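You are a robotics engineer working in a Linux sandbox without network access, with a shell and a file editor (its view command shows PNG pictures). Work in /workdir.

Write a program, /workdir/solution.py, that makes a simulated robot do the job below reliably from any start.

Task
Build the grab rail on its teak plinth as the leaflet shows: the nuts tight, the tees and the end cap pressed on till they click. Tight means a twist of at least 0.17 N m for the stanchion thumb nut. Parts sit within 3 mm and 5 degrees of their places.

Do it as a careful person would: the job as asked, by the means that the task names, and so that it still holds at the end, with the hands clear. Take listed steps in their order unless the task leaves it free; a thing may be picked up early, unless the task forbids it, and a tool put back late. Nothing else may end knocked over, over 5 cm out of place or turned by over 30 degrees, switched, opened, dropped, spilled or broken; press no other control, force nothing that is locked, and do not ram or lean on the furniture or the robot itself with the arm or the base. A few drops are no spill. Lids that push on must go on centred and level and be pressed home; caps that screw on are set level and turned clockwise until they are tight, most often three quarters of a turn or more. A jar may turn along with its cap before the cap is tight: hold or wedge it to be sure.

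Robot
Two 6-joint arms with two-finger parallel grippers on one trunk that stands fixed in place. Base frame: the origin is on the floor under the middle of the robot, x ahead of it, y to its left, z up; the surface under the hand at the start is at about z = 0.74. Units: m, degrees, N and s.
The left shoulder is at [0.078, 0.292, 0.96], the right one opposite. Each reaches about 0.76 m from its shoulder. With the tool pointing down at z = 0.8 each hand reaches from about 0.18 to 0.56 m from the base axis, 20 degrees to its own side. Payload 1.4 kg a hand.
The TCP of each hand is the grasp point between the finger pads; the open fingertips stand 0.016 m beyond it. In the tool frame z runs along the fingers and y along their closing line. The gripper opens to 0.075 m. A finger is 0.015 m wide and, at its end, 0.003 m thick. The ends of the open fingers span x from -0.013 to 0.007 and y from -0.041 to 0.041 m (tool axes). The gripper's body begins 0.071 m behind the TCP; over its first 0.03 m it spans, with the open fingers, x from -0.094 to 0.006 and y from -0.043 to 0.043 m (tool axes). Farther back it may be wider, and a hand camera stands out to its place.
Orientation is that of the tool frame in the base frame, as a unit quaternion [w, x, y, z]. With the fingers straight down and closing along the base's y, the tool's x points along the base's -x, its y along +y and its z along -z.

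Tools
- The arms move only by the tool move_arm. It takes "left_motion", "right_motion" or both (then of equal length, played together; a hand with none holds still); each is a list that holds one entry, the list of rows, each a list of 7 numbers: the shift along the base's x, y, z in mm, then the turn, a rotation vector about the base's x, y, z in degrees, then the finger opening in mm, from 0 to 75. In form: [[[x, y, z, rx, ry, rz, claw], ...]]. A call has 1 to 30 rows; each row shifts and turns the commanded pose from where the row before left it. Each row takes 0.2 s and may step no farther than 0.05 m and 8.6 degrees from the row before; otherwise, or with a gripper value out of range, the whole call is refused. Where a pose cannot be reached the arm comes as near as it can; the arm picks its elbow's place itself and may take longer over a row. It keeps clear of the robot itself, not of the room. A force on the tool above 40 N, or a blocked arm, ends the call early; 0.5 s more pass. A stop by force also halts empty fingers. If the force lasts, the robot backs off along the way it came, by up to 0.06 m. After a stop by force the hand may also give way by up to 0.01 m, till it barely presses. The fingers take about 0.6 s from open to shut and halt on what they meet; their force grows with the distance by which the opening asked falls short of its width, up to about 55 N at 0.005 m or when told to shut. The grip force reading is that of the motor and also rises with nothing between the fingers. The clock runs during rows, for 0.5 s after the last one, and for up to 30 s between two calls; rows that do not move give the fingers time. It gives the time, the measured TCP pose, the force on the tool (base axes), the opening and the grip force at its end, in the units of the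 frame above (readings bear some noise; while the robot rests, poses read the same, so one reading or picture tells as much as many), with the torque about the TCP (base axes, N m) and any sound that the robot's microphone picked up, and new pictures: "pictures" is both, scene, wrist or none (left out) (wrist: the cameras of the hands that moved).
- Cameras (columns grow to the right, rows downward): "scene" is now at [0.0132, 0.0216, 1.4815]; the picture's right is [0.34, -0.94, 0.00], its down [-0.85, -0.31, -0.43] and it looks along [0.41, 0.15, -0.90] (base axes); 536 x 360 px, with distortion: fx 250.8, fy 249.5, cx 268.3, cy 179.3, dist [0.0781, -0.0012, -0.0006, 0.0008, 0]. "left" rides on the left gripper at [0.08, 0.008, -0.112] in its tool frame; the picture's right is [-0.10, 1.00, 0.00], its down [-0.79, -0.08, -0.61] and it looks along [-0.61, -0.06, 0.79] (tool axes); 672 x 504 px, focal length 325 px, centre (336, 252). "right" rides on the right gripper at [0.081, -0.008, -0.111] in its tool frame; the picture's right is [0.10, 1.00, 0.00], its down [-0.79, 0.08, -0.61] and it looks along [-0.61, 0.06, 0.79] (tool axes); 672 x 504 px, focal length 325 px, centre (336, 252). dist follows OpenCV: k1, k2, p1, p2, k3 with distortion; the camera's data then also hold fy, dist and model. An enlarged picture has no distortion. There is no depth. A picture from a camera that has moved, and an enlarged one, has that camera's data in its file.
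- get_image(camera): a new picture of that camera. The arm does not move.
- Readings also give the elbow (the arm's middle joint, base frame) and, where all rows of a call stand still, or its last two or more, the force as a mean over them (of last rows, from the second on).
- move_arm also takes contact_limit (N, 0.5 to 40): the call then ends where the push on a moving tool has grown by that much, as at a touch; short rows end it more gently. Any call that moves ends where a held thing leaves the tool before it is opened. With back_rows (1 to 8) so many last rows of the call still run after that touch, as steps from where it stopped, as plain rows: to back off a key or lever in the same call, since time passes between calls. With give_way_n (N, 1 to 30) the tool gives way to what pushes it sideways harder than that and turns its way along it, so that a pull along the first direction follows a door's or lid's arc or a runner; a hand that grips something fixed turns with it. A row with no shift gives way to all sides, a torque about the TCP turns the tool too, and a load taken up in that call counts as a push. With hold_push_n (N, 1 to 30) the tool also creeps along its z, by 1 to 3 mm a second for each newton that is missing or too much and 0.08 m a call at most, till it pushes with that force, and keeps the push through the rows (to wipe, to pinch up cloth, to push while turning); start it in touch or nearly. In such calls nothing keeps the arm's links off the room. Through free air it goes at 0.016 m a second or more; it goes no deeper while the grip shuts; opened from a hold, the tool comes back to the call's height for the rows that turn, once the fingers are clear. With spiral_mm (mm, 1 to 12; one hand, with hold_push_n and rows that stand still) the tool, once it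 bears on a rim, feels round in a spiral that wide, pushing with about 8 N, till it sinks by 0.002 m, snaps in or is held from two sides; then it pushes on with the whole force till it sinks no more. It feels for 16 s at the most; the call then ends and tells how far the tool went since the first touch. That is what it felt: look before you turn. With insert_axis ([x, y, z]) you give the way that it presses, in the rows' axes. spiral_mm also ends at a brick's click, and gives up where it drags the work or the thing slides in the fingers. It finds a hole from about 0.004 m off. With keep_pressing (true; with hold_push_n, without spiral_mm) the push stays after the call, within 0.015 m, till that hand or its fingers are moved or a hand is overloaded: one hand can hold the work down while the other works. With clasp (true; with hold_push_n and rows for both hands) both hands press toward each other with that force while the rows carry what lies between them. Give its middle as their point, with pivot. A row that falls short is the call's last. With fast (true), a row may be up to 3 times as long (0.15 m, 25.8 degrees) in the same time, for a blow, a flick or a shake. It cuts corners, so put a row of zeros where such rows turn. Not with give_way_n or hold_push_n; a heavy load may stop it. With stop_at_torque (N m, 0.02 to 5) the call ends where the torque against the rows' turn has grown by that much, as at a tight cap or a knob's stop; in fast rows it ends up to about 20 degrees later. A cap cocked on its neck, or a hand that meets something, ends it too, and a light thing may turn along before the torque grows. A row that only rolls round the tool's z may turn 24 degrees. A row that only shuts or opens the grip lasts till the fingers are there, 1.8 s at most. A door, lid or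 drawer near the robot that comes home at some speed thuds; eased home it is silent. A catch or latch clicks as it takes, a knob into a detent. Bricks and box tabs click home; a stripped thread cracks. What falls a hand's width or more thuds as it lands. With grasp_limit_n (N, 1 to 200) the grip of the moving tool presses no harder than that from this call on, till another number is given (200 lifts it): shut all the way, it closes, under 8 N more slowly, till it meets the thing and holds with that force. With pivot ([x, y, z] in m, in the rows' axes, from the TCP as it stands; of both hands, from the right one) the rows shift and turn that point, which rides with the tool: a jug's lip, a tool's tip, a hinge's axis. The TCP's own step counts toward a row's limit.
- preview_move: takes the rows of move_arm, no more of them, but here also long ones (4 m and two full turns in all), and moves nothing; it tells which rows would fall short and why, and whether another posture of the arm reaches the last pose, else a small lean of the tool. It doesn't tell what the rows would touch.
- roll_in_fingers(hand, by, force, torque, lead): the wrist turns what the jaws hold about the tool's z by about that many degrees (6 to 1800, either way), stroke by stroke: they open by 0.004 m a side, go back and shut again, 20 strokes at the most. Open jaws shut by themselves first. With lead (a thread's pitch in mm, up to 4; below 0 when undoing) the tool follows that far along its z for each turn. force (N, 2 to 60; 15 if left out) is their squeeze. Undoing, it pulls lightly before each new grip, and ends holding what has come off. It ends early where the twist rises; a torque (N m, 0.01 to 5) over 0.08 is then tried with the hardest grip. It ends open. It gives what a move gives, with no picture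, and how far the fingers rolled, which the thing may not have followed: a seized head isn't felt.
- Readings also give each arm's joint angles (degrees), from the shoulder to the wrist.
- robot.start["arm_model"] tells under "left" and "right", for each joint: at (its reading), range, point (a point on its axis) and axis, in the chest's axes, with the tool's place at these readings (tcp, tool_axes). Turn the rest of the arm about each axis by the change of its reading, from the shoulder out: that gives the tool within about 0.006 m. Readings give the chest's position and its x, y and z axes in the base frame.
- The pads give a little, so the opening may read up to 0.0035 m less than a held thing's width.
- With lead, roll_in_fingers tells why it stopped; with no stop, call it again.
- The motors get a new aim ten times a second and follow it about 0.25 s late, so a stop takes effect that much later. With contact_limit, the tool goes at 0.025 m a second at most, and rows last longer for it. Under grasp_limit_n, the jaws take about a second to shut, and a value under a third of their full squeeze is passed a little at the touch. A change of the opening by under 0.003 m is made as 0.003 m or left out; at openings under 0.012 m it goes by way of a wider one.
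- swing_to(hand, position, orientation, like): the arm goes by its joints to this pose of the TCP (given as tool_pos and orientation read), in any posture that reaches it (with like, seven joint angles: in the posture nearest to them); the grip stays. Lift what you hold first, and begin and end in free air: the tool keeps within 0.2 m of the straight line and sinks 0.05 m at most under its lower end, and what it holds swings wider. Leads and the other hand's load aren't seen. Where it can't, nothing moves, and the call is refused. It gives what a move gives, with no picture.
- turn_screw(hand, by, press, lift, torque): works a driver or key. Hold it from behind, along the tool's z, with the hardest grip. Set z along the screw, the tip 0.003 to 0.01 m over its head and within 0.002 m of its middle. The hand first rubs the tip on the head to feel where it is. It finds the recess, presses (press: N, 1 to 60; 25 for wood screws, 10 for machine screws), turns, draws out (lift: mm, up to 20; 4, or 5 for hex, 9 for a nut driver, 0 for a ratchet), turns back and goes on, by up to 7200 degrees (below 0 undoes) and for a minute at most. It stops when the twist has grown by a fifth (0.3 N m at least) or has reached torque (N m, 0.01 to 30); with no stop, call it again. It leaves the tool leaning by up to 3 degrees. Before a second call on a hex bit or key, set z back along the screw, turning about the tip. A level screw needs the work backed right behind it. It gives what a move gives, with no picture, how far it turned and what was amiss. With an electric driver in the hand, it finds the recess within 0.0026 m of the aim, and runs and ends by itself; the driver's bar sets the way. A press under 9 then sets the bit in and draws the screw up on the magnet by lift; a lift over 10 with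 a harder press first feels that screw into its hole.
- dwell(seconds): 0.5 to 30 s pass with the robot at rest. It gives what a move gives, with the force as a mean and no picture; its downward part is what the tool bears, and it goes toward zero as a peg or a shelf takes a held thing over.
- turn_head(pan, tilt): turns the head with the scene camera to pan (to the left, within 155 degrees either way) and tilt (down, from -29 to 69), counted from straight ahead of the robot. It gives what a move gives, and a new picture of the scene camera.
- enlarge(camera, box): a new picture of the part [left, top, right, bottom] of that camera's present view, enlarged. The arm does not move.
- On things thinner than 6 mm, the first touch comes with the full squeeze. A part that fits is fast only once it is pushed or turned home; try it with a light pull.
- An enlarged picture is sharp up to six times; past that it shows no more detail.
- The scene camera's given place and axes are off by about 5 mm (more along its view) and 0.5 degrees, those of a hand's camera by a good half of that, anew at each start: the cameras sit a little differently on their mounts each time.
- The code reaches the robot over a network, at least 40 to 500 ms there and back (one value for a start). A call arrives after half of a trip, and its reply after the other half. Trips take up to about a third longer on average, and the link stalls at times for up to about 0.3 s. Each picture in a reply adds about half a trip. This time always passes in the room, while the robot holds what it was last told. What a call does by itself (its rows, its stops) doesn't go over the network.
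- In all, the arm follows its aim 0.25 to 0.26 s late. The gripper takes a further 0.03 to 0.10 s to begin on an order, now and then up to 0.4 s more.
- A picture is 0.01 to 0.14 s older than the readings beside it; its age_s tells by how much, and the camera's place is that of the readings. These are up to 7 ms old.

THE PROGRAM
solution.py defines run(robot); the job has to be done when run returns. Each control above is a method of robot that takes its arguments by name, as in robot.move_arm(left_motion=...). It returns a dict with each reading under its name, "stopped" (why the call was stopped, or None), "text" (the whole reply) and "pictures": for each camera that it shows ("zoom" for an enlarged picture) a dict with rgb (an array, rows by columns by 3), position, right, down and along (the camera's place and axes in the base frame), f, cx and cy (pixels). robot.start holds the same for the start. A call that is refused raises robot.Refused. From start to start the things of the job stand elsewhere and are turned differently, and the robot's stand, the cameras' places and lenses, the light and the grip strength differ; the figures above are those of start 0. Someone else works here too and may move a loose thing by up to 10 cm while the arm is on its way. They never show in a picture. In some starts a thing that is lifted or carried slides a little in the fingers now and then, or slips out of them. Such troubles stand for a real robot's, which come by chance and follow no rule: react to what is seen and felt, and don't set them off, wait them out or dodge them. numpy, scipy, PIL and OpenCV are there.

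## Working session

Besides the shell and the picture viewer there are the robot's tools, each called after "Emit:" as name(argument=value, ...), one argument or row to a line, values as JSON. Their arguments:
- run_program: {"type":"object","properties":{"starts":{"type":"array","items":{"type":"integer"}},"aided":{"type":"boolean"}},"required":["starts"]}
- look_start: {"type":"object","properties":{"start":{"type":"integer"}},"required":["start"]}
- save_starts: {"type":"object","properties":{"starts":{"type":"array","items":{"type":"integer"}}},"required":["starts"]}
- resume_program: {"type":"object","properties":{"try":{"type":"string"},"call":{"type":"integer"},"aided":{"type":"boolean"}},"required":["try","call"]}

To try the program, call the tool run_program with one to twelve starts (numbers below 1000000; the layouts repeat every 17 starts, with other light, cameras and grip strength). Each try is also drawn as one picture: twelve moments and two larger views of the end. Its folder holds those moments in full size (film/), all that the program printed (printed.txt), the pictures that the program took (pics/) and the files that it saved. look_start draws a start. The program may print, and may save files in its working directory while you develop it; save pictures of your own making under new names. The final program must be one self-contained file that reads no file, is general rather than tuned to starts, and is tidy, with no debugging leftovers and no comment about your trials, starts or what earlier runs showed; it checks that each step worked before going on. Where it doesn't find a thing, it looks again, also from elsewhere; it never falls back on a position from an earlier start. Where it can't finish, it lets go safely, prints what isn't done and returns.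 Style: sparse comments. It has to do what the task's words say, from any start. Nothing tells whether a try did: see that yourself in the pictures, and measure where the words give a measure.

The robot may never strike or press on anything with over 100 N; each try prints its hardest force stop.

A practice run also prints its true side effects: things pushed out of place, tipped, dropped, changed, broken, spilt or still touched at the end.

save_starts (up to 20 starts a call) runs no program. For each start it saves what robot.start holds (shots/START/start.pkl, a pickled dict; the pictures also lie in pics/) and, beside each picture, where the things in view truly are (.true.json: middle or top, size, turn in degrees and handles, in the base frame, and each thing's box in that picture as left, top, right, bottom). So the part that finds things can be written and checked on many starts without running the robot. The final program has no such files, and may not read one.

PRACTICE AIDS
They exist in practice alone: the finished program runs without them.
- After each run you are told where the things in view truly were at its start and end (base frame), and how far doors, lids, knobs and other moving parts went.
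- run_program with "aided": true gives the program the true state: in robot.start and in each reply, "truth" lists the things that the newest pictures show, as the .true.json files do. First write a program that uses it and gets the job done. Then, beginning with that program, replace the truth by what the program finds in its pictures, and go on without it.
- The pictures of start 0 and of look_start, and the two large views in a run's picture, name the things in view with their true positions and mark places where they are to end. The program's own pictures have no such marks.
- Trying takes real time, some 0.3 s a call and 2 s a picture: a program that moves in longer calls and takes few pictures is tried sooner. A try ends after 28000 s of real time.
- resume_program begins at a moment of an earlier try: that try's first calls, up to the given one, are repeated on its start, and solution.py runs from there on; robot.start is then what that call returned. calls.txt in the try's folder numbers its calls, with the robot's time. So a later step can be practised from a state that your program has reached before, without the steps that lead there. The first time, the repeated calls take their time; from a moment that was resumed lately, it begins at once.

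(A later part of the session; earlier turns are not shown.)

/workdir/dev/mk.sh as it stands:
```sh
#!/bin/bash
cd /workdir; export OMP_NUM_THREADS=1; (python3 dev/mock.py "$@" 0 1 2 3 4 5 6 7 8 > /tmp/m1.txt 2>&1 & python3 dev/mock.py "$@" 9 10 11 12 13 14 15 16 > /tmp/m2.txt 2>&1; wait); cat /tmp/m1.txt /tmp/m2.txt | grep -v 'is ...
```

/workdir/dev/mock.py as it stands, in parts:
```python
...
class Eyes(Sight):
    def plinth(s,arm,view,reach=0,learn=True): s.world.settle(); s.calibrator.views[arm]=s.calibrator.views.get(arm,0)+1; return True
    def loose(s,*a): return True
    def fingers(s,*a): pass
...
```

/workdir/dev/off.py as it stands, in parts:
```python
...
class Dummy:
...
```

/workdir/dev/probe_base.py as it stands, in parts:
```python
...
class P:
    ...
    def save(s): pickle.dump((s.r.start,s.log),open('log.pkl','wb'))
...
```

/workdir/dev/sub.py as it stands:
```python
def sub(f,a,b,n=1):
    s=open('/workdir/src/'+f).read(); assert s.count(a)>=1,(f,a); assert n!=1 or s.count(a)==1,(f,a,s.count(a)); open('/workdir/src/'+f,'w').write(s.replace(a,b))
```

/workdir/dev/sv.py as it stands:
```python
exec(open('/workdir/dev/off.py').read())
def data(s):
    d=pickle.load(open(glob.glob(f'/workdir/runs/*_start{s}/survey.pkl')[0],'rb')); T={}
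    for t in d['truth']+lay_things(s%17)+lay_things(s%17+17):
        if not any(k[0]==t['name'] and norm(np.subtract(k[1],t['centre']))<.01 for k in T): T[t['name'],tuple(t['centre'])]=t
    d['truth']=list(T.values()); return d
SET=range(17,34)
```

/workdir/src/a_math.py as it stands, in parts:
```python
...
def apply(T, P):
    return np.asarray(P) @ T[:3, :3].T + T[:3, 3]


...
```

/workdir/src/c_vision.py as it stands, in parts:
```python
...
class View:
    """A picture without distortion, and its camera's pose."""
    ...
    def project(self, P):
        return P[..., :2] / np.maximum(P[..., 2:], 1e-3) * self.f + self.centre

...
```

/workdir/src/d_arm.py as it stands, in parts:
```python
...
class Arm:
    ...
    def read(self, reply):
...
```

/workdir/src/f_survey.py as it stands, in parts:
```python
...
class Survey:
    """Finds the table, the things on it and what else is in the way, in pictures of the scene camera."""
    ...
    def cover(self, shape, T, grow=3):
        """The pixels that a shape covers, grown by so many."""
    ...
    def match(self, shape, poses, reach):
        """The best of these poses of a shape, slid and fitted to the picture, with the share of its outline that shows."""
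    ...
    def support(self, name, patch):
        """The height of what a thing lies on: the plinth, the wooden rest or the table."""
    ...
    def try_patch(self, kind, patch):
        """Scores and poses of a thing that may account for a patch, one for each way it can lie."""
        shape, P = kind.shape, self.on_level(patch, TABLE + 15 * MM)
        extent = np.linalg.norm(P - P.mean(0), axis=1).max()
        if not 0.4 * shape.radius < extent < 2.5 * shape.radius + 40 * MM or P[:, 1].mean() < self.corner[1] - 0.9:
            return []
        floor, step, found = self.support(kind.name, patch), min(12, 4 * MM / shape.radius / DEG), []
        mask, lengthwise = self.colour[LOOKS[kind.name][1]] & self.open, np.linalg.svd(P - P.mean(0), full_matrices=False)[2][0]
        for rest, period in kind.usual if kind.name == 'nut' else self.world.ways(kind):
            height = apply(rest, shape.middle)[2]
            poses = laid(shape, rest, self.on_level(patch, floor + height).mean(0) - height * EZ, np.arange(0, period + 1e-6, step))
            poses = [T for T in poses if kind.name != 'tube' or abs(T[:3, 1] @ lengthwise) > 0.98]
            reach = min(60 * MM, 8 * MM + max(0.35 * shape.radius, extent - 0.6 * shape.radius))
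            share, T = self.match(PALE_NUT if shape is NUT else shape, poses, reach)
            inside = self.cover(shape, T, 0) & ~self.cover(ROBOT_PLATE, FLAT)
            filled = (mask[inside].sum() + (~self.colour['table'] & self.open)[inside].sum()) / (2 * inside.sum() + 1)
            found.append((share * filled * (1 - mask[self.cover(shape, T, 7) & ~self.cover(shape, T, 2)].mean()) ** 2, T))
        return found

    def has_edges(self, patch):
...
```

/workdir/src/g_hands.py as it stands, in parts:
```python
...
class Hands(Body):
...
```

```bash
cd /workdir && cat dev/harness.py dev/full.py dev/build.py dev/off.py dev/t.sh dev/n.sh dev/t_survey.py; nproc
```

```text
# dev only: loaded after the sources; truth-based survey, notes, fit pictures, checkpoints
import pickle,os,time,json,traceback
from PIL import Image
np.set_printoptions(precision=1,suppress=True,linewidth=200)
NAMES={'teak plinth':'plinth','stanchion pad':'pad','rail stanchion':'stanchion','stanchion thumb nut':'nut','tee fitting':'tee','rail end cap':'cap','leather grip':'grip','grab rail tube':'tube','tube rest':'rest','grab rail leaflet':'leaflet'}
def truth_pose(t):
    n=NAMES[t['name']]; c=np.array(t['centre']); sh=KINDS[n].shape
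    if n in('tube','grip'): R=turn(EZ,t['yaw']+180)
    elif n=='tee' and t['tilt']>45: R=turn(EZ,t['yaw']-90)@turn(EY,90)
    else: R=turn(EZ,wrap(t['yaw']+90,180))
    return pose(c-R[:3,:3]@sh.middle,R[:3,:3])
class Spy:
    def __init__(s,r): s.r=r; s.start=r.start; s.Refused=r.Refused; s.n=0; s.t=0; s.truth=[]; s.texts=[]
    def __getattr__(s,k):
        f=getattr(s.r,k)
        def g(**a):
            r=f(**a); s.n+=1; s.t=r.get('time',s.t); s.truth=r.get('truth',s.truth); s.last=r
            extra=[l for l in r['text'].split('\n') if l and not l.startswith(('time','left_','right_','left joints allow','right joints allow','chest','head','picture','stops so far','hardest press'))]
            if extra and k not in('get_image','enlarge'): note('REPLY',k,' | '.join(extra)[:300],'@',[f.name for f in traceback.extract_stack()[-6:-2]] if 'reach' in r['text'] else '')
            return r
        return g
SPY=None; LOG=open('notes.txt','w')
ALL=open('all.txt','w')
def note(*a):
    for f in (ALL,) if a[0].startswith('   ') else (ALL,LOG): print(f'[{SPY.n} {SPY.t:.0f}s]',*a,file=f,flush=True)
_Fit=Fit; os.makedirs('fits',exist_ok=True); _last=[None,None,0]
class Fit(_Fit):
    def __init__(s,view,frame,parts,spread,reaches,blockers=()):
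        super().__init__(view,frame,parts,spread,reaches,blockers)
        if _last[0] is not view: _last[0]=view; _last[1]=view.rgb.astype(np.uint8).copy(); _last[2]=SPY.n
        uv=view.project(apply(s.seen,s.points)); e=s.errors(s.x)
        for p,ee,ww in zip(uv,e,s.weight):
            cv2.circle(_last[1],tuple((p*16).astype(int)),16,(0,255,0) if ww>.3 and abs(ee)<2*s.scale else (255,0,255),-1,cv2.LINE_AA,4)
        Image.fromarray(_last[1]).save(f'fits/{_last[2]:04d}.jpg',quality=88)
        name=[k.name for k in KINDS.values() if k.shape is parts[0][0]]
        note('   fit',*name,'share %.2f n %.0f'%(s.share,s.count),s.x[:3]/MM,s.x[3:]/DEG)
def truth_survey(h):
    r=h.robot.turn_head(pan=5,tilt=58); T={}
    for t in h.robot.start.get('truth',[])+r['truth']: T[t['name'],tuple(np.round(t['centre'],2))]=t
    h.world.things=[Thing(NAMES[t['name']],truth_pose(t)) for t in T.values() if t['name'] in NAMES]
    for t in T.values():
        if t['name'].startswith(('teal','blue')):
            c=np.array(t['centre'])[:2]-(.085*t['name'].startswith('blue'),0); h.world.corner=c-(.07,-.813)
            h.world.clutter=[Shape([Solid(box((c[0]/MM-35,c[0]/MM+205),(c[1]/MM-88,c[1]/MM+88),(740,778)))])]
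    if not h.world.all('rest'): h.world.things.append(Thing('rest',h.world.all('grip')[0].pose@shift(-.029,0,-.029)))
    if not h.world.all('leaflet'): h.world.things.append(Thing('leaflet',h.world.all('rest')[0].pose@shift(.2,.04,0)))
    note('things',[t.name for t in h.world.things],h.world.corner*1e3)
    h.sight.calibrator.forget_place(h.world.plinth.pose,8,1)
def checkpoint(h,name):
    robot,h.robot=h.robot,None
    import copyreg
    ids={id(v):k for k,v in globals().items() if isinstance(v,(Shape,type))}; ids.update({id(v):'KINDS:'+k for k,v in KINDS.items()})
    class P(pickle.Pickler):
        def persistent_id(s,o): return ids.get(id(o))
    P(open(f'ck_{name}.pkl','wb')).dump((SPY.n,h)); h.robot=robot; note('CHECKPOINT',name,SPY.n)
def restore(path,robot):
    class U(pickle.Unpickler):
        def persistent_load(s,k): return KINDS[k[6:]] if k.startswith('KINDS:') else globals()[k]
    n,h=U(open(path,'rb')).load(); h.robot=robot; robot.n=n; return h
def nearest_truth(thing):
    c=[t for t in SPY.truth if NAMES.get(t['name'])==thing.name]
    return min(c,key=lambda t:norm(t['centre']-thing.middle)) if c else None
_measure=Hands.measure
def _m(h,arm,*a,**k):
    v=_measure(h,arm,*a,**k); P=nearest_truth(h.world.plinth)
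    if P:
        ep=h.world.plinth.middle-P['centre']; t=arm.load and nearest_truth(arm.load)
        if t: e=arm.load.middle-t['centre']; note('   TRUTH',arm.name,arm.load.name,'rel',(e-ep)/MM,'plinth',ep/MM,'yaw %.0f'%heading(-arm.tool()[:3,0]))
    return v
Hands.measure=_m
def nut_truth(n):
    t=nearest_truth(n); return t and ('%.1f'%((t['centre'][2]-TABLE)/MM),t['yaw'])
def resurvey(h):
    for a in h.arms: h.park(a)
    r=h.robot.turn_head(pan=5,tilt=58); w=h.world; keep=[t for t in w.things if t.seat is not None or t.name=='plinth']
    new=[Thing(NAMES[t['name']],truth_pose(t)) for t in r['truth'] if t['name'] in NAMES]
    new=[t for t in new if not any(k.name==t.name and norm(k.middle-t.middle)<(.2 if t.name=='plinth' else .015) for k in keep)]
    for n in('rest','leaflet'):
        if not any(t.name==n for t in new): new+=w.all(n)
    w.things=keep+new; note('things',[t.name for t in new])
LAG=open('lag.txt','w')
def lag_log(arm,k): print(arm.name[0],arm.load.name if arm.load else '-',arm.run_ups,*np.round(np.r_[arm.q/DEG,arm.sides,(arm.aim-arm.q)/DEG],3),file=LAG,flush=True)
def boot(robot,pattern):
    global SPY
    SPY=robot=Spy(robot); s=os.getcwd().split('start')[-1]
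    return restore('/workdir/runs/'+pattern%s,robot)
def rel_truth(h,thing):
    t=nearest_truth(thing); P=nearest_truth(h.world.plinth)
    return t and P and ((np.array(t['centre'])-P['centre'])/MM,t['yaw'],t.get('tilt'))
_restore=restore
def restore(path,robot):
    h=_restore(path,robot)
    for a in h.arms: a.__dict__.setdefault('busy',False)
    for t in h.world.all('tee'):
        if t.seat is not None: t.seat[2,3]=RAIL_HEIGHT*MM
    return h

_restore2=restore
def restore(path,robot):
    h=_restore2(path,robot); h.sight.__dict__.setdefault('sights',[EX,EZ]); [a.__dict__.setdefault('weight',0.) for a in h.arms]; return h

def staged(h,steps):
    try:
        for name,f in steps: f(); checkpoint(h,name)
    except BaseException:
        checkpoint(h,'fail'); raise

import traceback
def note_trouble(h,step,e):
    tb=traceback.extract_tb(e.__traceback__)
    note('TROUBLE',step.__name__,type(e).__name__,e,'@','>'.join(f.name for f in tb[1:]), tb[-1].lineno if not isinstance(e,Failed) else '')
_restore3=restore
def restore(path,robot):
    h=_restore3(path,robot); [a.__dict__.setdefault('way_out',EZ) for a in h.arms]
    for t in h.world.things: t.kind=KINDS[t.name]; t.shape=t.kind.shape
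    return h
_restore4=restore
def restore(path,robot):
    h=_restore4(path,robot)
    for a in h.arms:
        if not hasattr(a,'lens'): a.lens=View(pickle.load(open('/workdir/shots/0/start.pkl','rb'))['pictures'][a.name])
    return h
def record_zooms():
    _look=Body.look_at
    def look(h,arm,thing=None,*a):
        v=_look(h,arm,thing,*a)
        if thing is not None and thing.shape.radius<SMALL:
            h.world.settle(); h.target=thing; checkpoint(h,'z%d'%SPY.n); d=dict(vars(v)); d['rgb']=d['rgb'].astype(np.uint8)
            pickle.dump((arm.name,thing.pose,d,[d],nearest_truth(thing),nearest_truth(h.world.plinth)),open('z%d.pkl'%SPY.n,'wb'))
        return v
    Body.look_at=look
_restore5=restore
def restore(path,robot):
    h=_restore5(path,robot); h.world.__dict__.setdefault('skew',np.zeros(3)); return h
_restore6=restore
def restore(path,robot):
    h=_restore6(path,robot); [a.__dict__.setdefault('weight_at',np.zeros(3)) for a in h.arms]; return h
_restore7=restore
def restore(path,robot):
    h=_restore7(path,robot); [a.__dict__.setdefault('drift',np.zeros(6)) for a in h.arms]; return h
_restore8=restore
def restore(path,robot):
    h=_restore8(path,robot); h.__dict__.setdefault('retrying',False); return h
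_restore9=restore
def restore(path,robot):
    h=_restore9(path,robot); h.__dict__.setdefault('stretched',17); h.world.__dict__.setdefault('upset',False)
    for t in h.world.things: t.__dict__.setdefault('origin',t.pose)
    return h
import glob,traceback
for _f in sorted(glob.glob('/workdir/src/*.py'))+['/workdir/dev/harness.py']: exec(compile(open(_f).read(),_f,'exec'))
def run(robot):
    global SPY
    SPY=robot=Spy(robot); h=Job(robot)
    h.wake(); h.build()
    note('END',[(t['name'],t['centre'],t['yaw']) for t in robot.truth if t['name'] in NAMES])
# builds the final program: python3 dev/build.py [out]
import glob,re,sys,ast
src=''.join(open(f).read() for f in sorted(glob.glob('/workdir/src/*.py')))
lines=[l for l in src.split('\n') if not re.match(r'\s*(if [^:]+: )?(note|lag_log|checkpoint|note_trouble)\(',l)]
src='\n'.join(lines)
src=re.sub(r'except Exception as trouble:\n(\s+if done ==)',r'except Exception:\n\1',src)
ast.parse(src)
assert not re.search(r'\b(note|nut_truth|truth|checkpoint|SPY)\b',src)
open(sys.argv[1] if sys.argv[1:] else '/workdir/solution.py','w').write(src)
print(len(lines),'lines, longest',max(map(len,lines)))
# offline world from a saved start
exec(open('/workdir/dev/v.py').read())
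sys.path.insert(0,'/workdir/dev'); from lay import things as lay_things
_h=open('/workdir/dev/harness.py').read(); exec(_h[_h.index('NAMES='):_h.index('class Spy')])
def note(*a): pass
def lag_log(*a): pass
class Dummy:
    def __init__(s,st): s.start=st
def offline(s):
    st=pickle.load(open(f'/workdir/shots/{s}/start.pkl','rb')); h=Hands(Dummy(st))
    T={}
    for k in (s,s+17):
        for t in lay_things(k): T[t['name'],tuple(np.round(t['centre'],2))]=t
    h.world.things=[Thing(NAMES[t['name']],truth_pose(t)) for t in T.values() if t['name'] in NAMES]
    for t in T.values():
        if t['name'].startswith(('teal','blue')):
            c=np.array(t['centre'])[:2]-(.085*t['name'].startswith('blue'),0); h.world.corner=c-(.07,-.813)
            h.world.clutter=[Shape([Solid(box((c[0]/MM-35,c[0]/MM+205),(c[1]/MM-88,c[1]/MM+88),(740,778)))])]
    if not h.world.all('rest'): h.world.things.append(Thing('rest',h.world.all('grip')[0].pose@shift(-.029,0,-.029)))
    if not h.world.all('leaflet'): h.world.things.append(Thing('leaflet',h.world.all('rest')[0].pose@shift(.2,.04,0)))
    for a in h.arms: a.q=PARK.copy(); a.aim=PARK.copy(); a.width=75
    return h
def mount(h,names):
    for name,z in (('pad',23),('stanchion',31),('tee',RAIL_HEIGHT)):
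        if name in names:
            h.world.things=[t for t in h.world.things if t.name!=name]
            for side in SIDES:
                t=Thing(name,FLAT); t.seat=shift(0,side*.1,z*MM); h.world.things.append(t)
    h.world.settle()
def load(path):
    class U(pickle.Unpickler):
        def persistent_load(s,k): return KINDS[k[6:]] if k.startswith('KINDS:') else globals()[k]
    return U(open('/workdir/runs/'+path,'rb')).load()[1]
def built(s,names=('pad','stanchion','tee')):
    h=offline(s); h.__class__=Job; w=h.world
    if w.plinth.pose[0,3]<.29:
        dx=min(.298,w.all('rest')[0].pose[0,3]-.052-.072+.03)-w.plinth.pose[0,3]; w.plinth.pose=pose((w.plinth.pose[0,3]+dx,w.plinth.pose[1,3],TABLE))
        for n in('rest','tube','grip'): w.all(n)[0].pose[0,3]+=.02
    w.all('leaflet')[0].pose=pose((w.corner[0]+.47,w.plinth.pose[1,3]+.0,TABLE))
    w.things=[t for t in w.things if t.name!='nut']
    mount(h,names); return h
def replay(h,run,pic):
    """Puts the arm where a saved picture was taken; gives its view."""
    j=json.load(open(f'/workdir/runs/{run}/pics/{pic}.json')); j['rgb']=np.array(Image.open(f'/workdir/runs/{run}/pics/{pic}.png').convert('RGB')); v=View(j)
    a=h.left if 'left' in pic else h.right; c=a.calibration; a.calibration=c*0; a.q=a.solve(v.pose@inv(a.mount)); a.calibration=c; a.motion=np.zeros(6); v.pose=a.camera(); return a,v
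def pic_of(run,call):
    calls=[l.split() for l in open(f'/workdir/runs/{run}/calls.txt')]; calls=[int(c[0]) for c in calls if len(c)>3 and c[3] in('get_image','enlarge','turn_head')]
    files=sorted((f.split('/')[-1][:-4] for f in glob.glob(f'/workdir/runs/{run}/pics/*.png')),key=lambda f:int(f.split('_')[0]))
    return files[len(files)-len(calls)+calls.index(call)]
def view_of(run,call):
    pic=pic_of(run,call); j=json.load(open(f'/workdir/runs/{run}/pics/{pic}.json')); j['rgb']=np.array(Image.open(f'/workdir/runs/{run}/pics/{pic}.png').convert('RGB')); return View(j)
def crop(v,box,s,fits=()):
    im=cv2.resize(v.rgb.astype(np.uint8)[box[1]:box[3],box[0]:box[2]],None,fx=s,fy=s,interpolation=cv2.INTER_CUBIC)
    for fit in fits:
        uv=v.project(apply(fit.seen,fit.points)); e=fit.errors(fit.x)
        for p,ee,ww in zip(uv,e,fit.weight):
            cv2.circle(im,tuple((((p-box[:2]+.5)*s-.5)*16).astype(int)),28,(0,255,0) if ww>.3 and abs(ee)<2*fit.scale else (255,0,255),-1,cv2.LINE_AA,4)
    return im
#!/bin/bash
# troubles only
for r in "$@"; do echo "== $r"; W=${W:-210} /workdir/dev/n.sh $r | grep -E 'TROUBLE|REPLY|RESULT' | grep -vE 'torque grew|heard: snap$'; done
#!/bin/bash
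# compact notes: dev/n.sh RUN [from] [to]
sed -E 's/ ?\|? ?hardest press of base[^|]*//; s/ ?\|? ?stops so far[^|]*//; s/; the commanded pose[^@]*//' /workdir/runs/$1/notes.txt | grep -vE 'REPLY [a-z_]+ *$|\] stroke ' | awk -v a=${2:-0} -v b=${3:-99999} '{n=substr($1,2)+0; if(n>=a&&n<=b) print}' | cut -c1-${W:-200}
exec(open('/workdir/dev/sv.py').read())
LOGS=[]; import os
def note(*a): LOGS.append(a[1:])
ims=[]
for s in [int(x) for x in sys.argv[1:]] or SET:
    d=data(s); h=Hands(Dummy(d['start'])); LOGS.clear()
    for a,q in zip(h.arms,d['q']): a.q=q
    t0=time.time(); S=Survey(View(d['scene']),[View(t) for t in d['tiles']],h.world); o=f'{s} {time.time()-t0:.0f}s corner {(S.corner*1e3).round()} '
    n=0; os.makedirs('/workdir/worlds',exist_ok=True); pickle.dump(([(t.name,t.pose) for t in S.things],S.corner,[c.points for c in S.clutter]),open(f'/workdir/worlds/{s%17}.pkl','wb'))
    for t in d['truth']:
        if t['name'] in NAMES:
            c=[x for x in S.things if x.name==NAMES[t['name']]]; n+=1
            if not c: o+=' NO '+t['name']; continue
            x=min(c,key=lambda x:norm(x.middle-t['centre'])); e=(x.middle-t['centre'])/MM; T=truth_pose(t)
            per=resting(x.kind,x.pose)[1]; ang=wrap(heading(x.pose[:3,1])-heading(T[:3,1]),per) if per else 0
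            if norm(e[:2])>4 or abs(e[2])>3 or abs(ang)>4: o+=f' {x.name} {e.round()} {ang:.0f}'
    print(o,'n',len(S.things),n,'clutter',len(S.clutter)); print('    ',' '.join(f'{n[:3]}:'+','.join('%.2f'%v for v in l[:2]) for n,l in LOGS))
    im=S.top.rgb.clip(0,255).astype(np.uint8).copy()
    for sh,T,col in [(x.shape,x.pose,(255,0,255)) for x in S.things]+[(c,FLAT,(255,255,0)) for c in S.clutter]:
        cv2.drawContours(im,cv2.findContours(S.cover(sh,T,0).astype(np.uint8),0,1)[0],-1,col,2)
    ims.append(np.rot90(im))
sheet(ims,5,scale=.3)
2
```

```bash
cd /workdir && sed -i 's/def loose(s,\*a): return True/def loose(s,*a,**k): return True/' dev/mock.py && cp -r src bak/src_11 && time dev/mk.sh
```

```text
 0 [345 135]    cpu 14 s, 985 s of rows; tee [367 135 800]; tee [ 387 -112 755]; tee [ 397 -119 777]; tube y -111 x 1.0 q6 -94 room 24; let go at 272; let go at 120 
 1 [354 27]    TROUBLE fasten Missing no nut is to be seen @ fasten>set_nut>bring 162 Stopped at nut 4: no nut is to be seen Not done: nut 4, the left tee, the right tee, the grip and the tube, the end cap, centring the grip    cpu 6 s, 538 s of rows; nut [595
 2 [250 110]    cpu 22 s, 1210 s of rows; tee [378 436 755]; tee [372 378 777]; tee [ 472 -145 777]; tube y -110 x 1.0 q6 -89 room 29; let go at 298; let go at 120 
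 3 [330 88]    cpu 27 s, 960 s of rows; tee [520 303 775]; tee [ 547 -207 755]; tee [ 547 -198 777]; tube y -110 x 1.0 q6 -93 room 25; let go at 265; let go at 120 
 4 [240 115]    cpu 24 s, 1212 s of rows; tee [386 410 755]; tee [295 414 775]; tee [420 -86 775]; tube y -111 x 1.0 q6 -90 room 28; let go at 265; let go at 120 
 5 [419 148]    cpu 22 s, 954 s of rows; nut [420 414 740]; nut [570 -61 740]; tee [475 447 755]; tee [441 149 800]; tee [ 465 -103 755]; tee [ 472 -111 777]; grip [ 370 -111 756]; tube y -111 x 1.0 q6 -96 room 22; let go at 288; let go at 168; let go at 120 
 6 [289 63]    cpu 19 s, 1225 s of rows; tee [360 353 755]; tee [370 355 777]; tee [ 450 -106 755]; tee [445 -97 775]; tube y -111 x 1.0 q6 -78 room 40; let go at 288; let go at 138; let go at 120 
 7 [429 29]    cpu 11 s, 873 s of rows; nut [ 520 -187 740]; tee [520 338 775]; tee [ 520 -212 775]; tube y -108 x 1.0 q6 -94 room 24; let go at 256; let go at 120 
 8 [318 82]    cpu 18 s, 981 s of rows; tee [420 385 775]; tee [ 268 -164 777]; tube y -111 x 1.0 q6 -84 room 31; let go at 288; let go at 138; let go at 120 
 9 [257 72]    cpu 18 s, 1181 s of rows; tee [396 357 777]; tee [ 445 -195 775]; tube y -111 x 1.0 q6 -80 room 38; let go at 298; let go at 120 
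 10 [391 131]    cpu 20 s, 901 s of rows; tee [596 349 777]; tee [ 422 -126 777]; grip [ 470 -124 756]; tube y -111 x 1.0 q6 -93 room 25; let go at 320; let go at 199; let go at 120 
 11 [217 117]    cpu 37 s, 1289 s of rows; tee [397 434 777]; tube y -110 x 1.0 q6 -90 room 24; let go at 265; let go at 120 
 12 [382 49]    cpu 13 s, 876 s of rows; nut [420 289 740]; tee [470 314 775]; tee [ 520 -161 775]; tube y -110 x 1.0 q6 -79 room 39; let go at 265; let go at 120 
 13 [237 88]    cpu 17 s, 1275 s of rows; tee [470 375 777]; tee [ 370 -152 775]; tube y -111 x 1.0 q6 -84 room 32; let go at 265; let go at 138; let go at 120 
 14 [355 139]    cpu 11 s, 1015 s of rows; tee [461 408 755]; tee [420 412 775]; tee [ 411 -117 755]; tee [ 420 -113 775]; tube y -111 x 1.0 q6 -93 room 25; let go at 265; let go at 120 
 15 [409 135]    cpu 12 s, 916 s of rows; nut [570 434 740]; tee [593 374 755]; tee [595 436 777]; tee [ 370 -116 775]; tube y -111 x 1.0 q6 -89 room 29; let go at 265; let go at 120 
 16 [322 -28]    cpu 51 s, 978 s of rows; tee [420 280 775]; tee [ 447 -297 777]; tube y -108 x 1.0 q6 -68 room 46; let go at 298; let go at 178; let go at 120
real	3m1.358s
user	5m40.272s
sys	0m2.180s
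```

```bash
cd /workdir && cp -r worlds /tmp/worlds_bak && time python3 dev/t_survey.py 2>&1 | grep -v '^     ' | cut -c1-220; cat dev/tee_t.py; ls runs/062_start104 | head -30
```

```text
17 7s corner [219. 497.]  rest [ 5. -2.  0.] -1 n 16 15 clutter 6
18 8s corner [219. 397.]  tee [-4.  1.  0.] 1 nut [-6.  0. -0.] 0 nut [-3.  4.  0.] 0 n 16 15 clutter 4
19 6s corner [100. 495.]  plinth [-4.  2.  2.] 0 pad [-6. -3.  0.] -1 stanchion [-6. -3.  0.] 0 pad [-4.  7.  0.] -0 stanchion [-4.  8.  0.] 0 grip [-9.  1. -0.] 0 tube [ -7. -23.  -1.] -180 tee [-7. -4.  0.] 0 tee [-8. 
20 6s corner [219. 443.]  stanchion [-0. -4.  0.] 0 n 16 15 clutter 5
21 6s corner [123. 504.]  stanchion [1. 5. 0.] 0 tee [2. 4. 0.] -0 nut [3. 4. 0.] 0 nut [2. 4. 0.] 0 n 16 15 clutter 6
22 6s corner [268. 504.]  stanchion [0. 5. 0.] 0 grip [ 4.  4. -0.] 1 tube [ 4.  4. -1.] 1 tee [2. 5. 0.] 0 tee [ 6. -2.  0.] -0 nut [3. 5. 0.] 0 nut [2. 6. 0.] 0 nut [ 8. -3.  0.] 0 nut [6. 1. 0.] 0 cap [ 6.  2. -0.] 0 
23 7s corner [182. 443.]  stanchion [ 2. -4.  0.] -0 tee [ 3. -2.  0.] 1 nut [ 3. -3.  0.] 0 nut [ 3. -5.  0.] 0 nut [ 4. -3.  0.] 0 cap [ 4. -5. -0.] 0 rest [ 3. -3.  0.] 0 leaflet [15. -0. -0.] 4 n 16 16 clutter 7
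24 6s corner [314. 403.]  stanchion [2. 4. 0.] 0 pad [-2.  4.  0.] -0 stanchion [-1.  4.  0.] -0 tee [1. 4. 0.] 0 tee [-2.  4.  0.] 1 nut [2. 4. 0.] 0 nut [2. 5. 0.] 0 nut [-2.  5.  0.] 0 nut [-1.  4.  0.] 0 cap [-1.  4.
25 7s corner [161. 450.]  pad [-2.  5.  0.] -0 stanchion [-2.  5.  0.] 1 grip [-4.  2. -0.] -0 tube [-3.  4. -1.] 0 tee [-4.  5.  0.] 0 nut [-5.  5.  0.] 0 nut [-5.  6.  0.] 0 cap [-4.  6. -0.] 0 leaflet [-3.  8. -1.] -1
26 5s corner [123. 445.]  pad [-3. -3.  0.] 1 stanchion [-3. -3. -0.] 0 tee [-4. -3.  0.] -1 nut [-5. -2.  0.] 0 n 16 15 clutter 5
27 7s corner [267. 491.]  plinth [-3. -3.  2.] 0 pad [-4. -5.  0.] 0 stanchion [-5. -6.  0.] 1 grip [-5. -3. -0.] 0 tube [-5. -0. -1.] 1 tee [-8. -6.  0.] -0 nut [-6. -7.  0.] 0 nut [-5. -5.  0.] 0 n 16 14 clutter 5
28 5s corner [128. 500.]  leaflet [ 3.  3. -0.] 1 n 16 16 clutter 6
29 6s corner [268. 404.]  pad [2. 4. 0.] 0 stanchion [2. 6. 0.] 1 grip [ 3.  3. -0.] -0 tube [ 3.  3. -1.] 0 tee [2. 4. 0.] 0 nut [1. 5. 0.] 0 nut [5. 4. 0.] 0 rest [6. 3. 0.] -0 n 16 15 clutter 4
30 5s corner [119. 438.]  plinth [ 1. -6.  2.] -0 pad [ 2. -7.  0.] -0 stanchion [ 3. -8.  0.] -1 grip [-0. -7. -0.] -0 tube [-2. -5. -1.] 1 tee [  1. -11.   0.] 0 tee [-1. -2.  0.] 6 nut [ 1. -8.  0.] 0 nut [ 0. -9.  0.
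31 6s corner [221. 502.]  stanchion [5. 2. 0.] -0 grip [ 5. -1.  0.] -0 tube [ 5. -0. -1.] 0 tee [6. 2. 0.] 0 nut [6. 1. 0.] 0 nut [ 5. -1.  0.] 0 cap [ 4. -2. -0.] 0 rest [ 8. -0.  1.] -0 n 16 15 clutter 6
32 7s corner [268. 499.]  n 16 14 clutter 5
33 8s corner [221. 345.]  tee [-3. -3.  0.] -1 n 15 15 clutter 4
exec(open('/workdir/dev/off.py').read())
import inspect
def tee(L,R,r,F=35,ch=.5):
    return Shape([Solid(along_y(lathe([(R-ch, -L), (R, -L+ch), (R, L-ch), (R-ch, L)])), 'any'), Solid(lathe([(r, -F), (r, -14)]), 'any')],
            [(along_y(circle(q, y * a)), a * EY, 'any') for q, y in ((11.8, 18.8), (R-ch, L)) for a in SIDES]
            + [(circle(11.5, -33.5), -EZ, 'any'), (circle(r, -F), -EZ, 'any')])
cases=[('062_start118','ck_11','right',(492,494,496,515,519,521),(.443,-.321)),('062_start108','ck_10','left',(581,597),(.401,.329)),('062_start118','ck_10','left',(451,453),(.445,.294)),
 ('062_start109','ck_10','left',(447,449,451),(.531,.332)),('062_start109','ck_11','right',(486,488),(.584,-.27))]
variants={'now':TEE,'20/15/14.6':tee(20,15,14.6),'20/14.6/14.2':tee(20,14.6,14.2),'20/14/13.5':tee(20,14,13.5),'20/13.3/13':tee(20,13.3,13)}
print(*variants,sep='   |   ')
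for run,ck,name,calls,xy in cases:
    h=load(f'{run}/{ck}.pkl'); w=h.world; t=min(w.all('tee'),key=lambda t:norm(t.middle[:2]-xy)); T0=t.pose
    for c in calls:
        v=view_of(run,c); a=h.left if name=='left' else h.right; cal=a.calibration; a.calibration=cal*0; a.q=a.solve(v.pose@inv(a.mount)); a.calibration=cal; a.motion=np.zeros(6); v.pose=a.camera(); a.width=55
        out=[]
        for k,shape in variants.items():
            bl=h.sight.blockers([t]); fits=[]
            for _,T in slide(v,shape,[turned(T0,shape,d) for d in range(-8,9,4)],25*MM,bl)[:2]:
                fr=level_frame(T,shape); f=Fit(v,fr,[(shape,inv(fr)@T)],spread(4,1.5,.4,6),(3,2,1.2,.8,.4),bl); fits.append((f.share,f.pose@inv(fr)@T))
            s,T=max(fits,key=lambda f:f[0]); m=apply(T,shape.middle); e=v.pose[:3,3]; p=e+(m-e)*(TABLE+14*MM-e[2])/(m[2]-e[2])
            out.append('%.2f z%+.1f %.1f %.1f %.0f'%(s,(m[2]-TABLE)/MM-15,*(p[:2]-xy)/MM,heading(T[:3,1])))
        print(run[-3:],c,' | '.join(out))
all.txt
calls.txt
ck_1.pkl
ck_2.pkl
ck_3.pkl
ck_4.pkl
ck_5.pkl
ck_6.pkl
ck_7.pkl
ck_8.pkl
ck_9.pkl
film
film.png
fits
lag.txt
notes.txt
pics
printed.txt
solution.py
real	1m50.024s
user	1m49.331s
sys	0m1.339s
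```

```bash
cd /workdir && cat dev/sv.py | head -40; python3 dev/t_survey.py 19 2>&1 | cut -c1-420; grep -h "part head" runs/*/all.txt | cut -c1-120 | tail -40
```

```text
exec(open('/workdir/dev/off.py').read())
def data(s):
    d=pickle.load(open(glob.glob(f'/workdir/runs/*_start{s}/survey.pkl')[0],'rb')); T={}
    for t in d['truth']+lay_things(s%17)+lay_things(s%17+17):
        if not any(k[0]==t['name'] and norm(np.subtract(k[1],t['centre']))<.01 for k in T): T[t['name'],tuple(t['centre'])]=t
    d['truth']=list(T.values()); return d
SET=range(17,34)
19 6s corner [100. 495.]  plinth [-4.  2.  2.] 0 pad [-6. -3.  0.] -1 stanchion [-6. -3.  0.] 0 pad [-4.  7.  0.] -0 stanchion [-4.  8.  0.] 0 grip [-9.  1. -0.] 0 tube [ -7. -23.  -1.] -180 tee [-7. -4.  0.] 0 tee [-8. 11.  0.] 1 nut [-9. -1.  0.] 0 nut [-8. -3.  0.] 0 nut [-7.  6.  0.] 0 nut [-10.   9.   0.] 0 cap [-5.  7. -0.] 0 rest [-5.  1.  0.] 0 leaflet [-9.  5. -1.] 0 n 16 16 clutter 6
     pli:0.90 tub:0.38,0.05 hea:0.37,0.07 gri:0.50 pad:0.87,0.72 sta:0.71,0.54 nut:0.77,0.69 tee:0.49,0.48 cap:0.66
[40 61s]    part head [np.float64(0.26259568093836994), np.float64(0.10830133262721972)]
[72 117s]    part head [np.float64(0.2986080673919327), np.float64(0.08304389591874747)]
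[106 174s]    part head [np.float64(0.37288438862767714), np.float64(0.0872546886575633)]
[121 202s]    part head [np.float64(0.3784882803072875), np.float64(0.09438155985426629)]
[433 782s]    part head [np.float64(0.32059500957357473), np.float64(0.11572387300688645)]
[548 1008s]    part head [np.float64(0.3031171190327612), np.float64(0.12002845194147921)]
[557 1020s]    part head [np.float64(0.29150253876872445), np.float64(0.11082686500987787)]
[571 1041s]    part head [np.float64(0.2851662827634263), np.float64(0.1299609973512847)]
[580 1053s]    part head [np.float64(0.23428163857295595), np.float64(0.12439082682817831)]
[594 1074s]    part head [np.float64(0.27526151174786445), np.float64(0.0968300802954312)]
[603 1086s]    part head [np.float64(0.2971575753442172), np.float64(0.10772519276059907)]
[617 1107s]    part head [np.float64(0.2956647379644986), np.float64(0.12288771004512392)]
[626 1120s]    part head [np.float64(0.27485108101504974), np.float64(0.12542921373213844)]
[640 1142s]    part head [np.float64(0.3074169158935547), np.float64(0.11015459586834085)]
[649 1154s]    part head [np.float64(0.2872564847441925), np.float64(0.10514627653976967)]
[663 1175s]    part head [np.float64(0.2981321921293763), np.float64(0.0989638114797658)]
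[672 1187s]    part head [np.float64(0.289618486645578), np.float64(0.10221799762769677)]
[683 1201s]    part head [np.float64(0.2838067323311992), np.float64(0.12347407176576812)]
[692 1213s]    part head [np.float64(0.2755007853453187), np.float64(0.12470558319968739)]
[12 15s]    part head [np.float64(0.306851025285392), np.float64(0.09388268679037862)]
[41 65s]    part head [np.float64(0.3024373109313263), np.float64(0.09834087854144218)]
[73 119s]    part head [np.float64(0.29855860238787774), np.float64(0.0900512563771215)]
[592 1065s]    part head [np.float64(0.3049441644515114), np.float64(0.07479105872669439)]
[608 1095s]    part head [np.float64(0.30746525183491324), np.float64(0.07733908466909123)]
[624 1126s]    part head [np.float64(0.30481783000902196), np.float64(0.074751990965043)]
[640 1151s]    part head [np.float64(0.30283996976655103), np.float64(0.07593203687119758)]
[656 1178s]    part head [np.float64(0.2959880719239684), np.float64(0.07504603506504805)]
[672 1208s]    part head [np.float64(0.3044520027336033), np.float64(0.07343041759797897)]
[681 1216s]    part head [np.float64(0.30403965917126885), np.float64(0.07532520951895878)]
[12 17s]    part head [np.float64(0.3061849111798166), np.float64(0.06427134590587397)]
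[41 81s]    part head [np.float64(0.2990561847029061), np.float64(0.05939480902134687)]
[11 10s]    part head [np.float64(0.2961448581739404), np.float64(0.10120936097769902)]
[40 65s]    part head [np.float64(0.3085240934086942), np.float64(0.09984879110051298)]
[510 1090s]    part head [np.float64(0.32825745111224297), np.float64(0.11197956951185205)]
[535 1133s]    part head [np.float64(0.3193824592678026), np.float64(0.11726230862496913)]
[557 1170s]    part head [np.float64(0.32172562062055216), np.float64(0.0988324264000202)]
[573 1196s]    part head [np.float64(0.32317240484829607), np.float64(0.11023743947347005)]
[597 1235s]    part head [np.float64(0.33433816624783924), np.float64(0.0994647453571188)]
[613 1261s]    part head [np.float64(0.32116487108427905), np.float64(0.12120730849518173)]
[622 1272s]    part head [np.float64(0.31444724400838214), np.float64(0.09711047972755871)]
```

```bash
cd /workdir && cat > /tmp/t1.py <<'E'
exec(open('/workdir/dev/sv.py').read())
d=data(19); h=Hands(Dummy(d['start']))
for a,q in zip(h.arms,d['q']): a.q=q
S=Survey(View(d['scene']),[View(t) for t in d['tiles']],h.world)
t=[x for x in S.things if x.name=='tube'][0]; print(t.pose, [x for x in d['truth'] if 'tube' in x['name']])
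im=S.top.rgb.clip(0,255).astype(np.uint8).copy(); im2=im.copy()
cv2.drawContours(im,cv2.findContours(S.cover(t.shape,t.pose,0).astype(np.uint8),0,1)[0],-1,(255,0,255),1)
uv=S.top.project(apply(inv(S.top.pose),t.middle)).astype(int)
c=lambda im: np.rot90(im[uv[1]-190:uv[1]+190,uv[0]-70:uv[0]+70])
Image.fromarray(cv2.resize(np.vstack([c(im),c(im2)]),None,fx=3,fy=3,interpolation=cv2.INTER_CUBIC)).save('/workdir/pics/m.png')
E
python3 /tmp/t1.py
```

```text
[[-1.    0.02 -0.    0.38]
 [-0.02 -1.    0.01 -0.02]
 [ 0.    0.01  1.    0.76]
 [ 0.    0.    0.    1.  ]] [{'name': 'grab rail tube', 'centre': [0.385, 0.115, 0.764], 'size': [0.029, 0.029, 0.285], 'yaw': -179.0, 'tilt': 90, 'foot_top_z': [0.748, 0.78]}, {'name': 'tube rest', 'centre': [0.414, 0.108, 0.755], 'size': [0.2, 0.104, 0.031], 'yaw': -89.0, 'tilt': 0, 'foot_top_z': [0.74, 0.771]}]
```

View /workdir/pics/m.png

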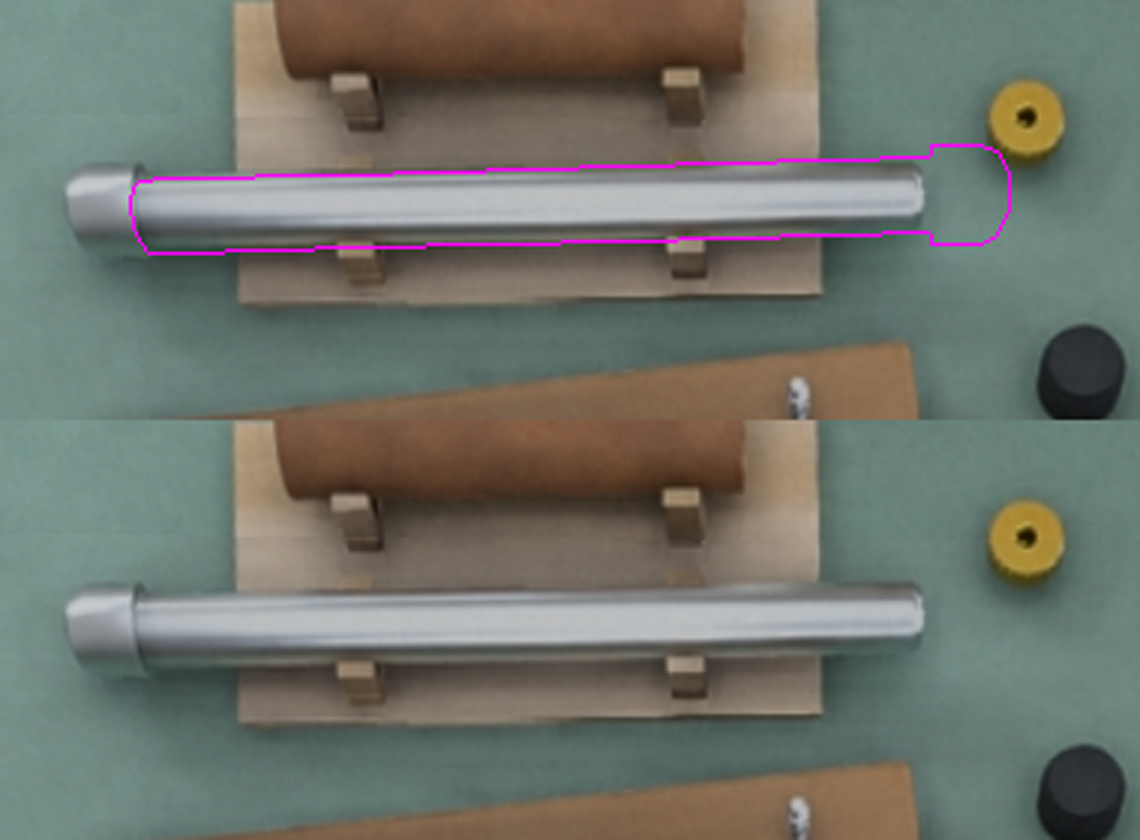

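```bash
cd /workdir && cat > /tmp/e4.py <<'E'
exec(open('/workdir/dev/sub.py').read())
sub('f_survey.py','''            poses = [T for T in poses if kind.name != 'tube' or abs(T[:3, 1] @ lengthwise) > 0.98]
            reach = min(60 * MM, 8 * MM + max(0.35 * shape.radius, extent - 0.6 * shape.radius))
            share, T = self.match(PALE_NUT if shape is NUT else shape, poses, reach)
            inside = self.cover(shape, T, 0) & ~self.cover(ROBOT_PLATE, FLAT)
            filled = (mask[inside].sum() + (~self.colour['table'] & self.open)[inside].sum()) / (2 * inside.sum() + 1)
            found.append((share * filled * (1 - mask[self.cover(shape, T, 7) & ~self.cover(shape, T, 2)].mean()) ** 2, T))
        return found
''','''            groups += [[T for T in poses if side * T[:3, 1] @ lengthwise > 0.98] for side in SIDES] if shape is TUBE else [poses]
        for poses in groups:
            share, T = self.match(PALE_NUT if shape is NUT else shape, poses, reach)
            filled = self.filled(shape, T, mask) * (self.filled(TUBE_HEAD, T, mask) if shape is TUBE else 1)
            found.append((share * filled * (1 - mask[self.cover(shape, T, 7) & ~self.cover(shape, T, 2)].mean()) ** 2, T))
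        return found

    def filled(self, shape, T, mask):
        inside = self.cover(shape, T, 0) & ~self.cover(ROBOT_PLATE, FLAT)
        return (mask[inside].sum() + (~self.colour['table'] & self.open)[inside].sum()) / (2 * inside.sum() + 1)
''')
sub('f_survey.py','''        floor, step, found = self.support(kind.name, patch), min(12, 4 * MM / shape.radius / DEG), []
''','''        floor, step, groups, found = self.support(kind.name, patch), min(12, 4 * MM / shape.radius / DEG), [], []
        reach = min(60 * MM, 8 * MM + max(0.35 * shape.radius, extent - 0.6 * shape.radius))
''')
E
python3 /tmp/e4.py; (python3 dev/t_survey.py 17 18 19 20 21 22 23 24 > /tmp/s1.txt 2>&1 & python3 dev/t_survey.py 25 26 27 28 29 30 31 32 33 > /tmp/s2.txt 2>&1; wait); cat /tmp/s1.txt /tmp/s2.txt | grep -oE '^[0-9]+ |tube \[[^]]*\] [-0-9]*|tub:[^ ]* hea:[^ ]*|NO [a-z ]*' | paste -sd' ' | fold -w 200
```

```text
17  tub:0.41,0.36 hea:0.41,0.14 18  tub:0.41,0.35 hea:0.27,0.13 19  tube [-7.  0. -1.] 0 tub:0.36,0.20 hea:0.25,0.06 20  tub:0.48,0.45 hea:0.28,0.15 21  tub:0.44,0.36 hea:0.33,0.09 22  tube [ 4.  4. -
1.] 1 tub:0.46,0.37 hea:0.31,0.06 23  tub:0.46,0.41 hea:0.31,0.14 24  tub:0.53,0.46 hea:0.23,0.08 25  tube [-3.  5. -1.] 0 tub:0.45,0.36 hea:0.25,0.07 26  tub:0.56,0.43 hea:0.24,0.09 27  tube [-5. -0.
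 -1.] 1 tub:0.37,0.29 hea:0.31,0.08 28  tub:0.42,0.35 hea:0.31,0.12 29  tube [ 3.  3. -1.] 0 tub:0.43,0.35 hea:0.24,0.14 30  tube [-2. -5. -1.] 1 tub:0.37,0.37 hea:0.33,0.10 31  tube [ 5. -0. -1.] 0 t
ub:0.48,0.40 hea:0.39,0.09 32  tub:0.47,0.33 hea:0.30,0.06 33  tub:0.40,0.32 hea:0.31,0.08
```

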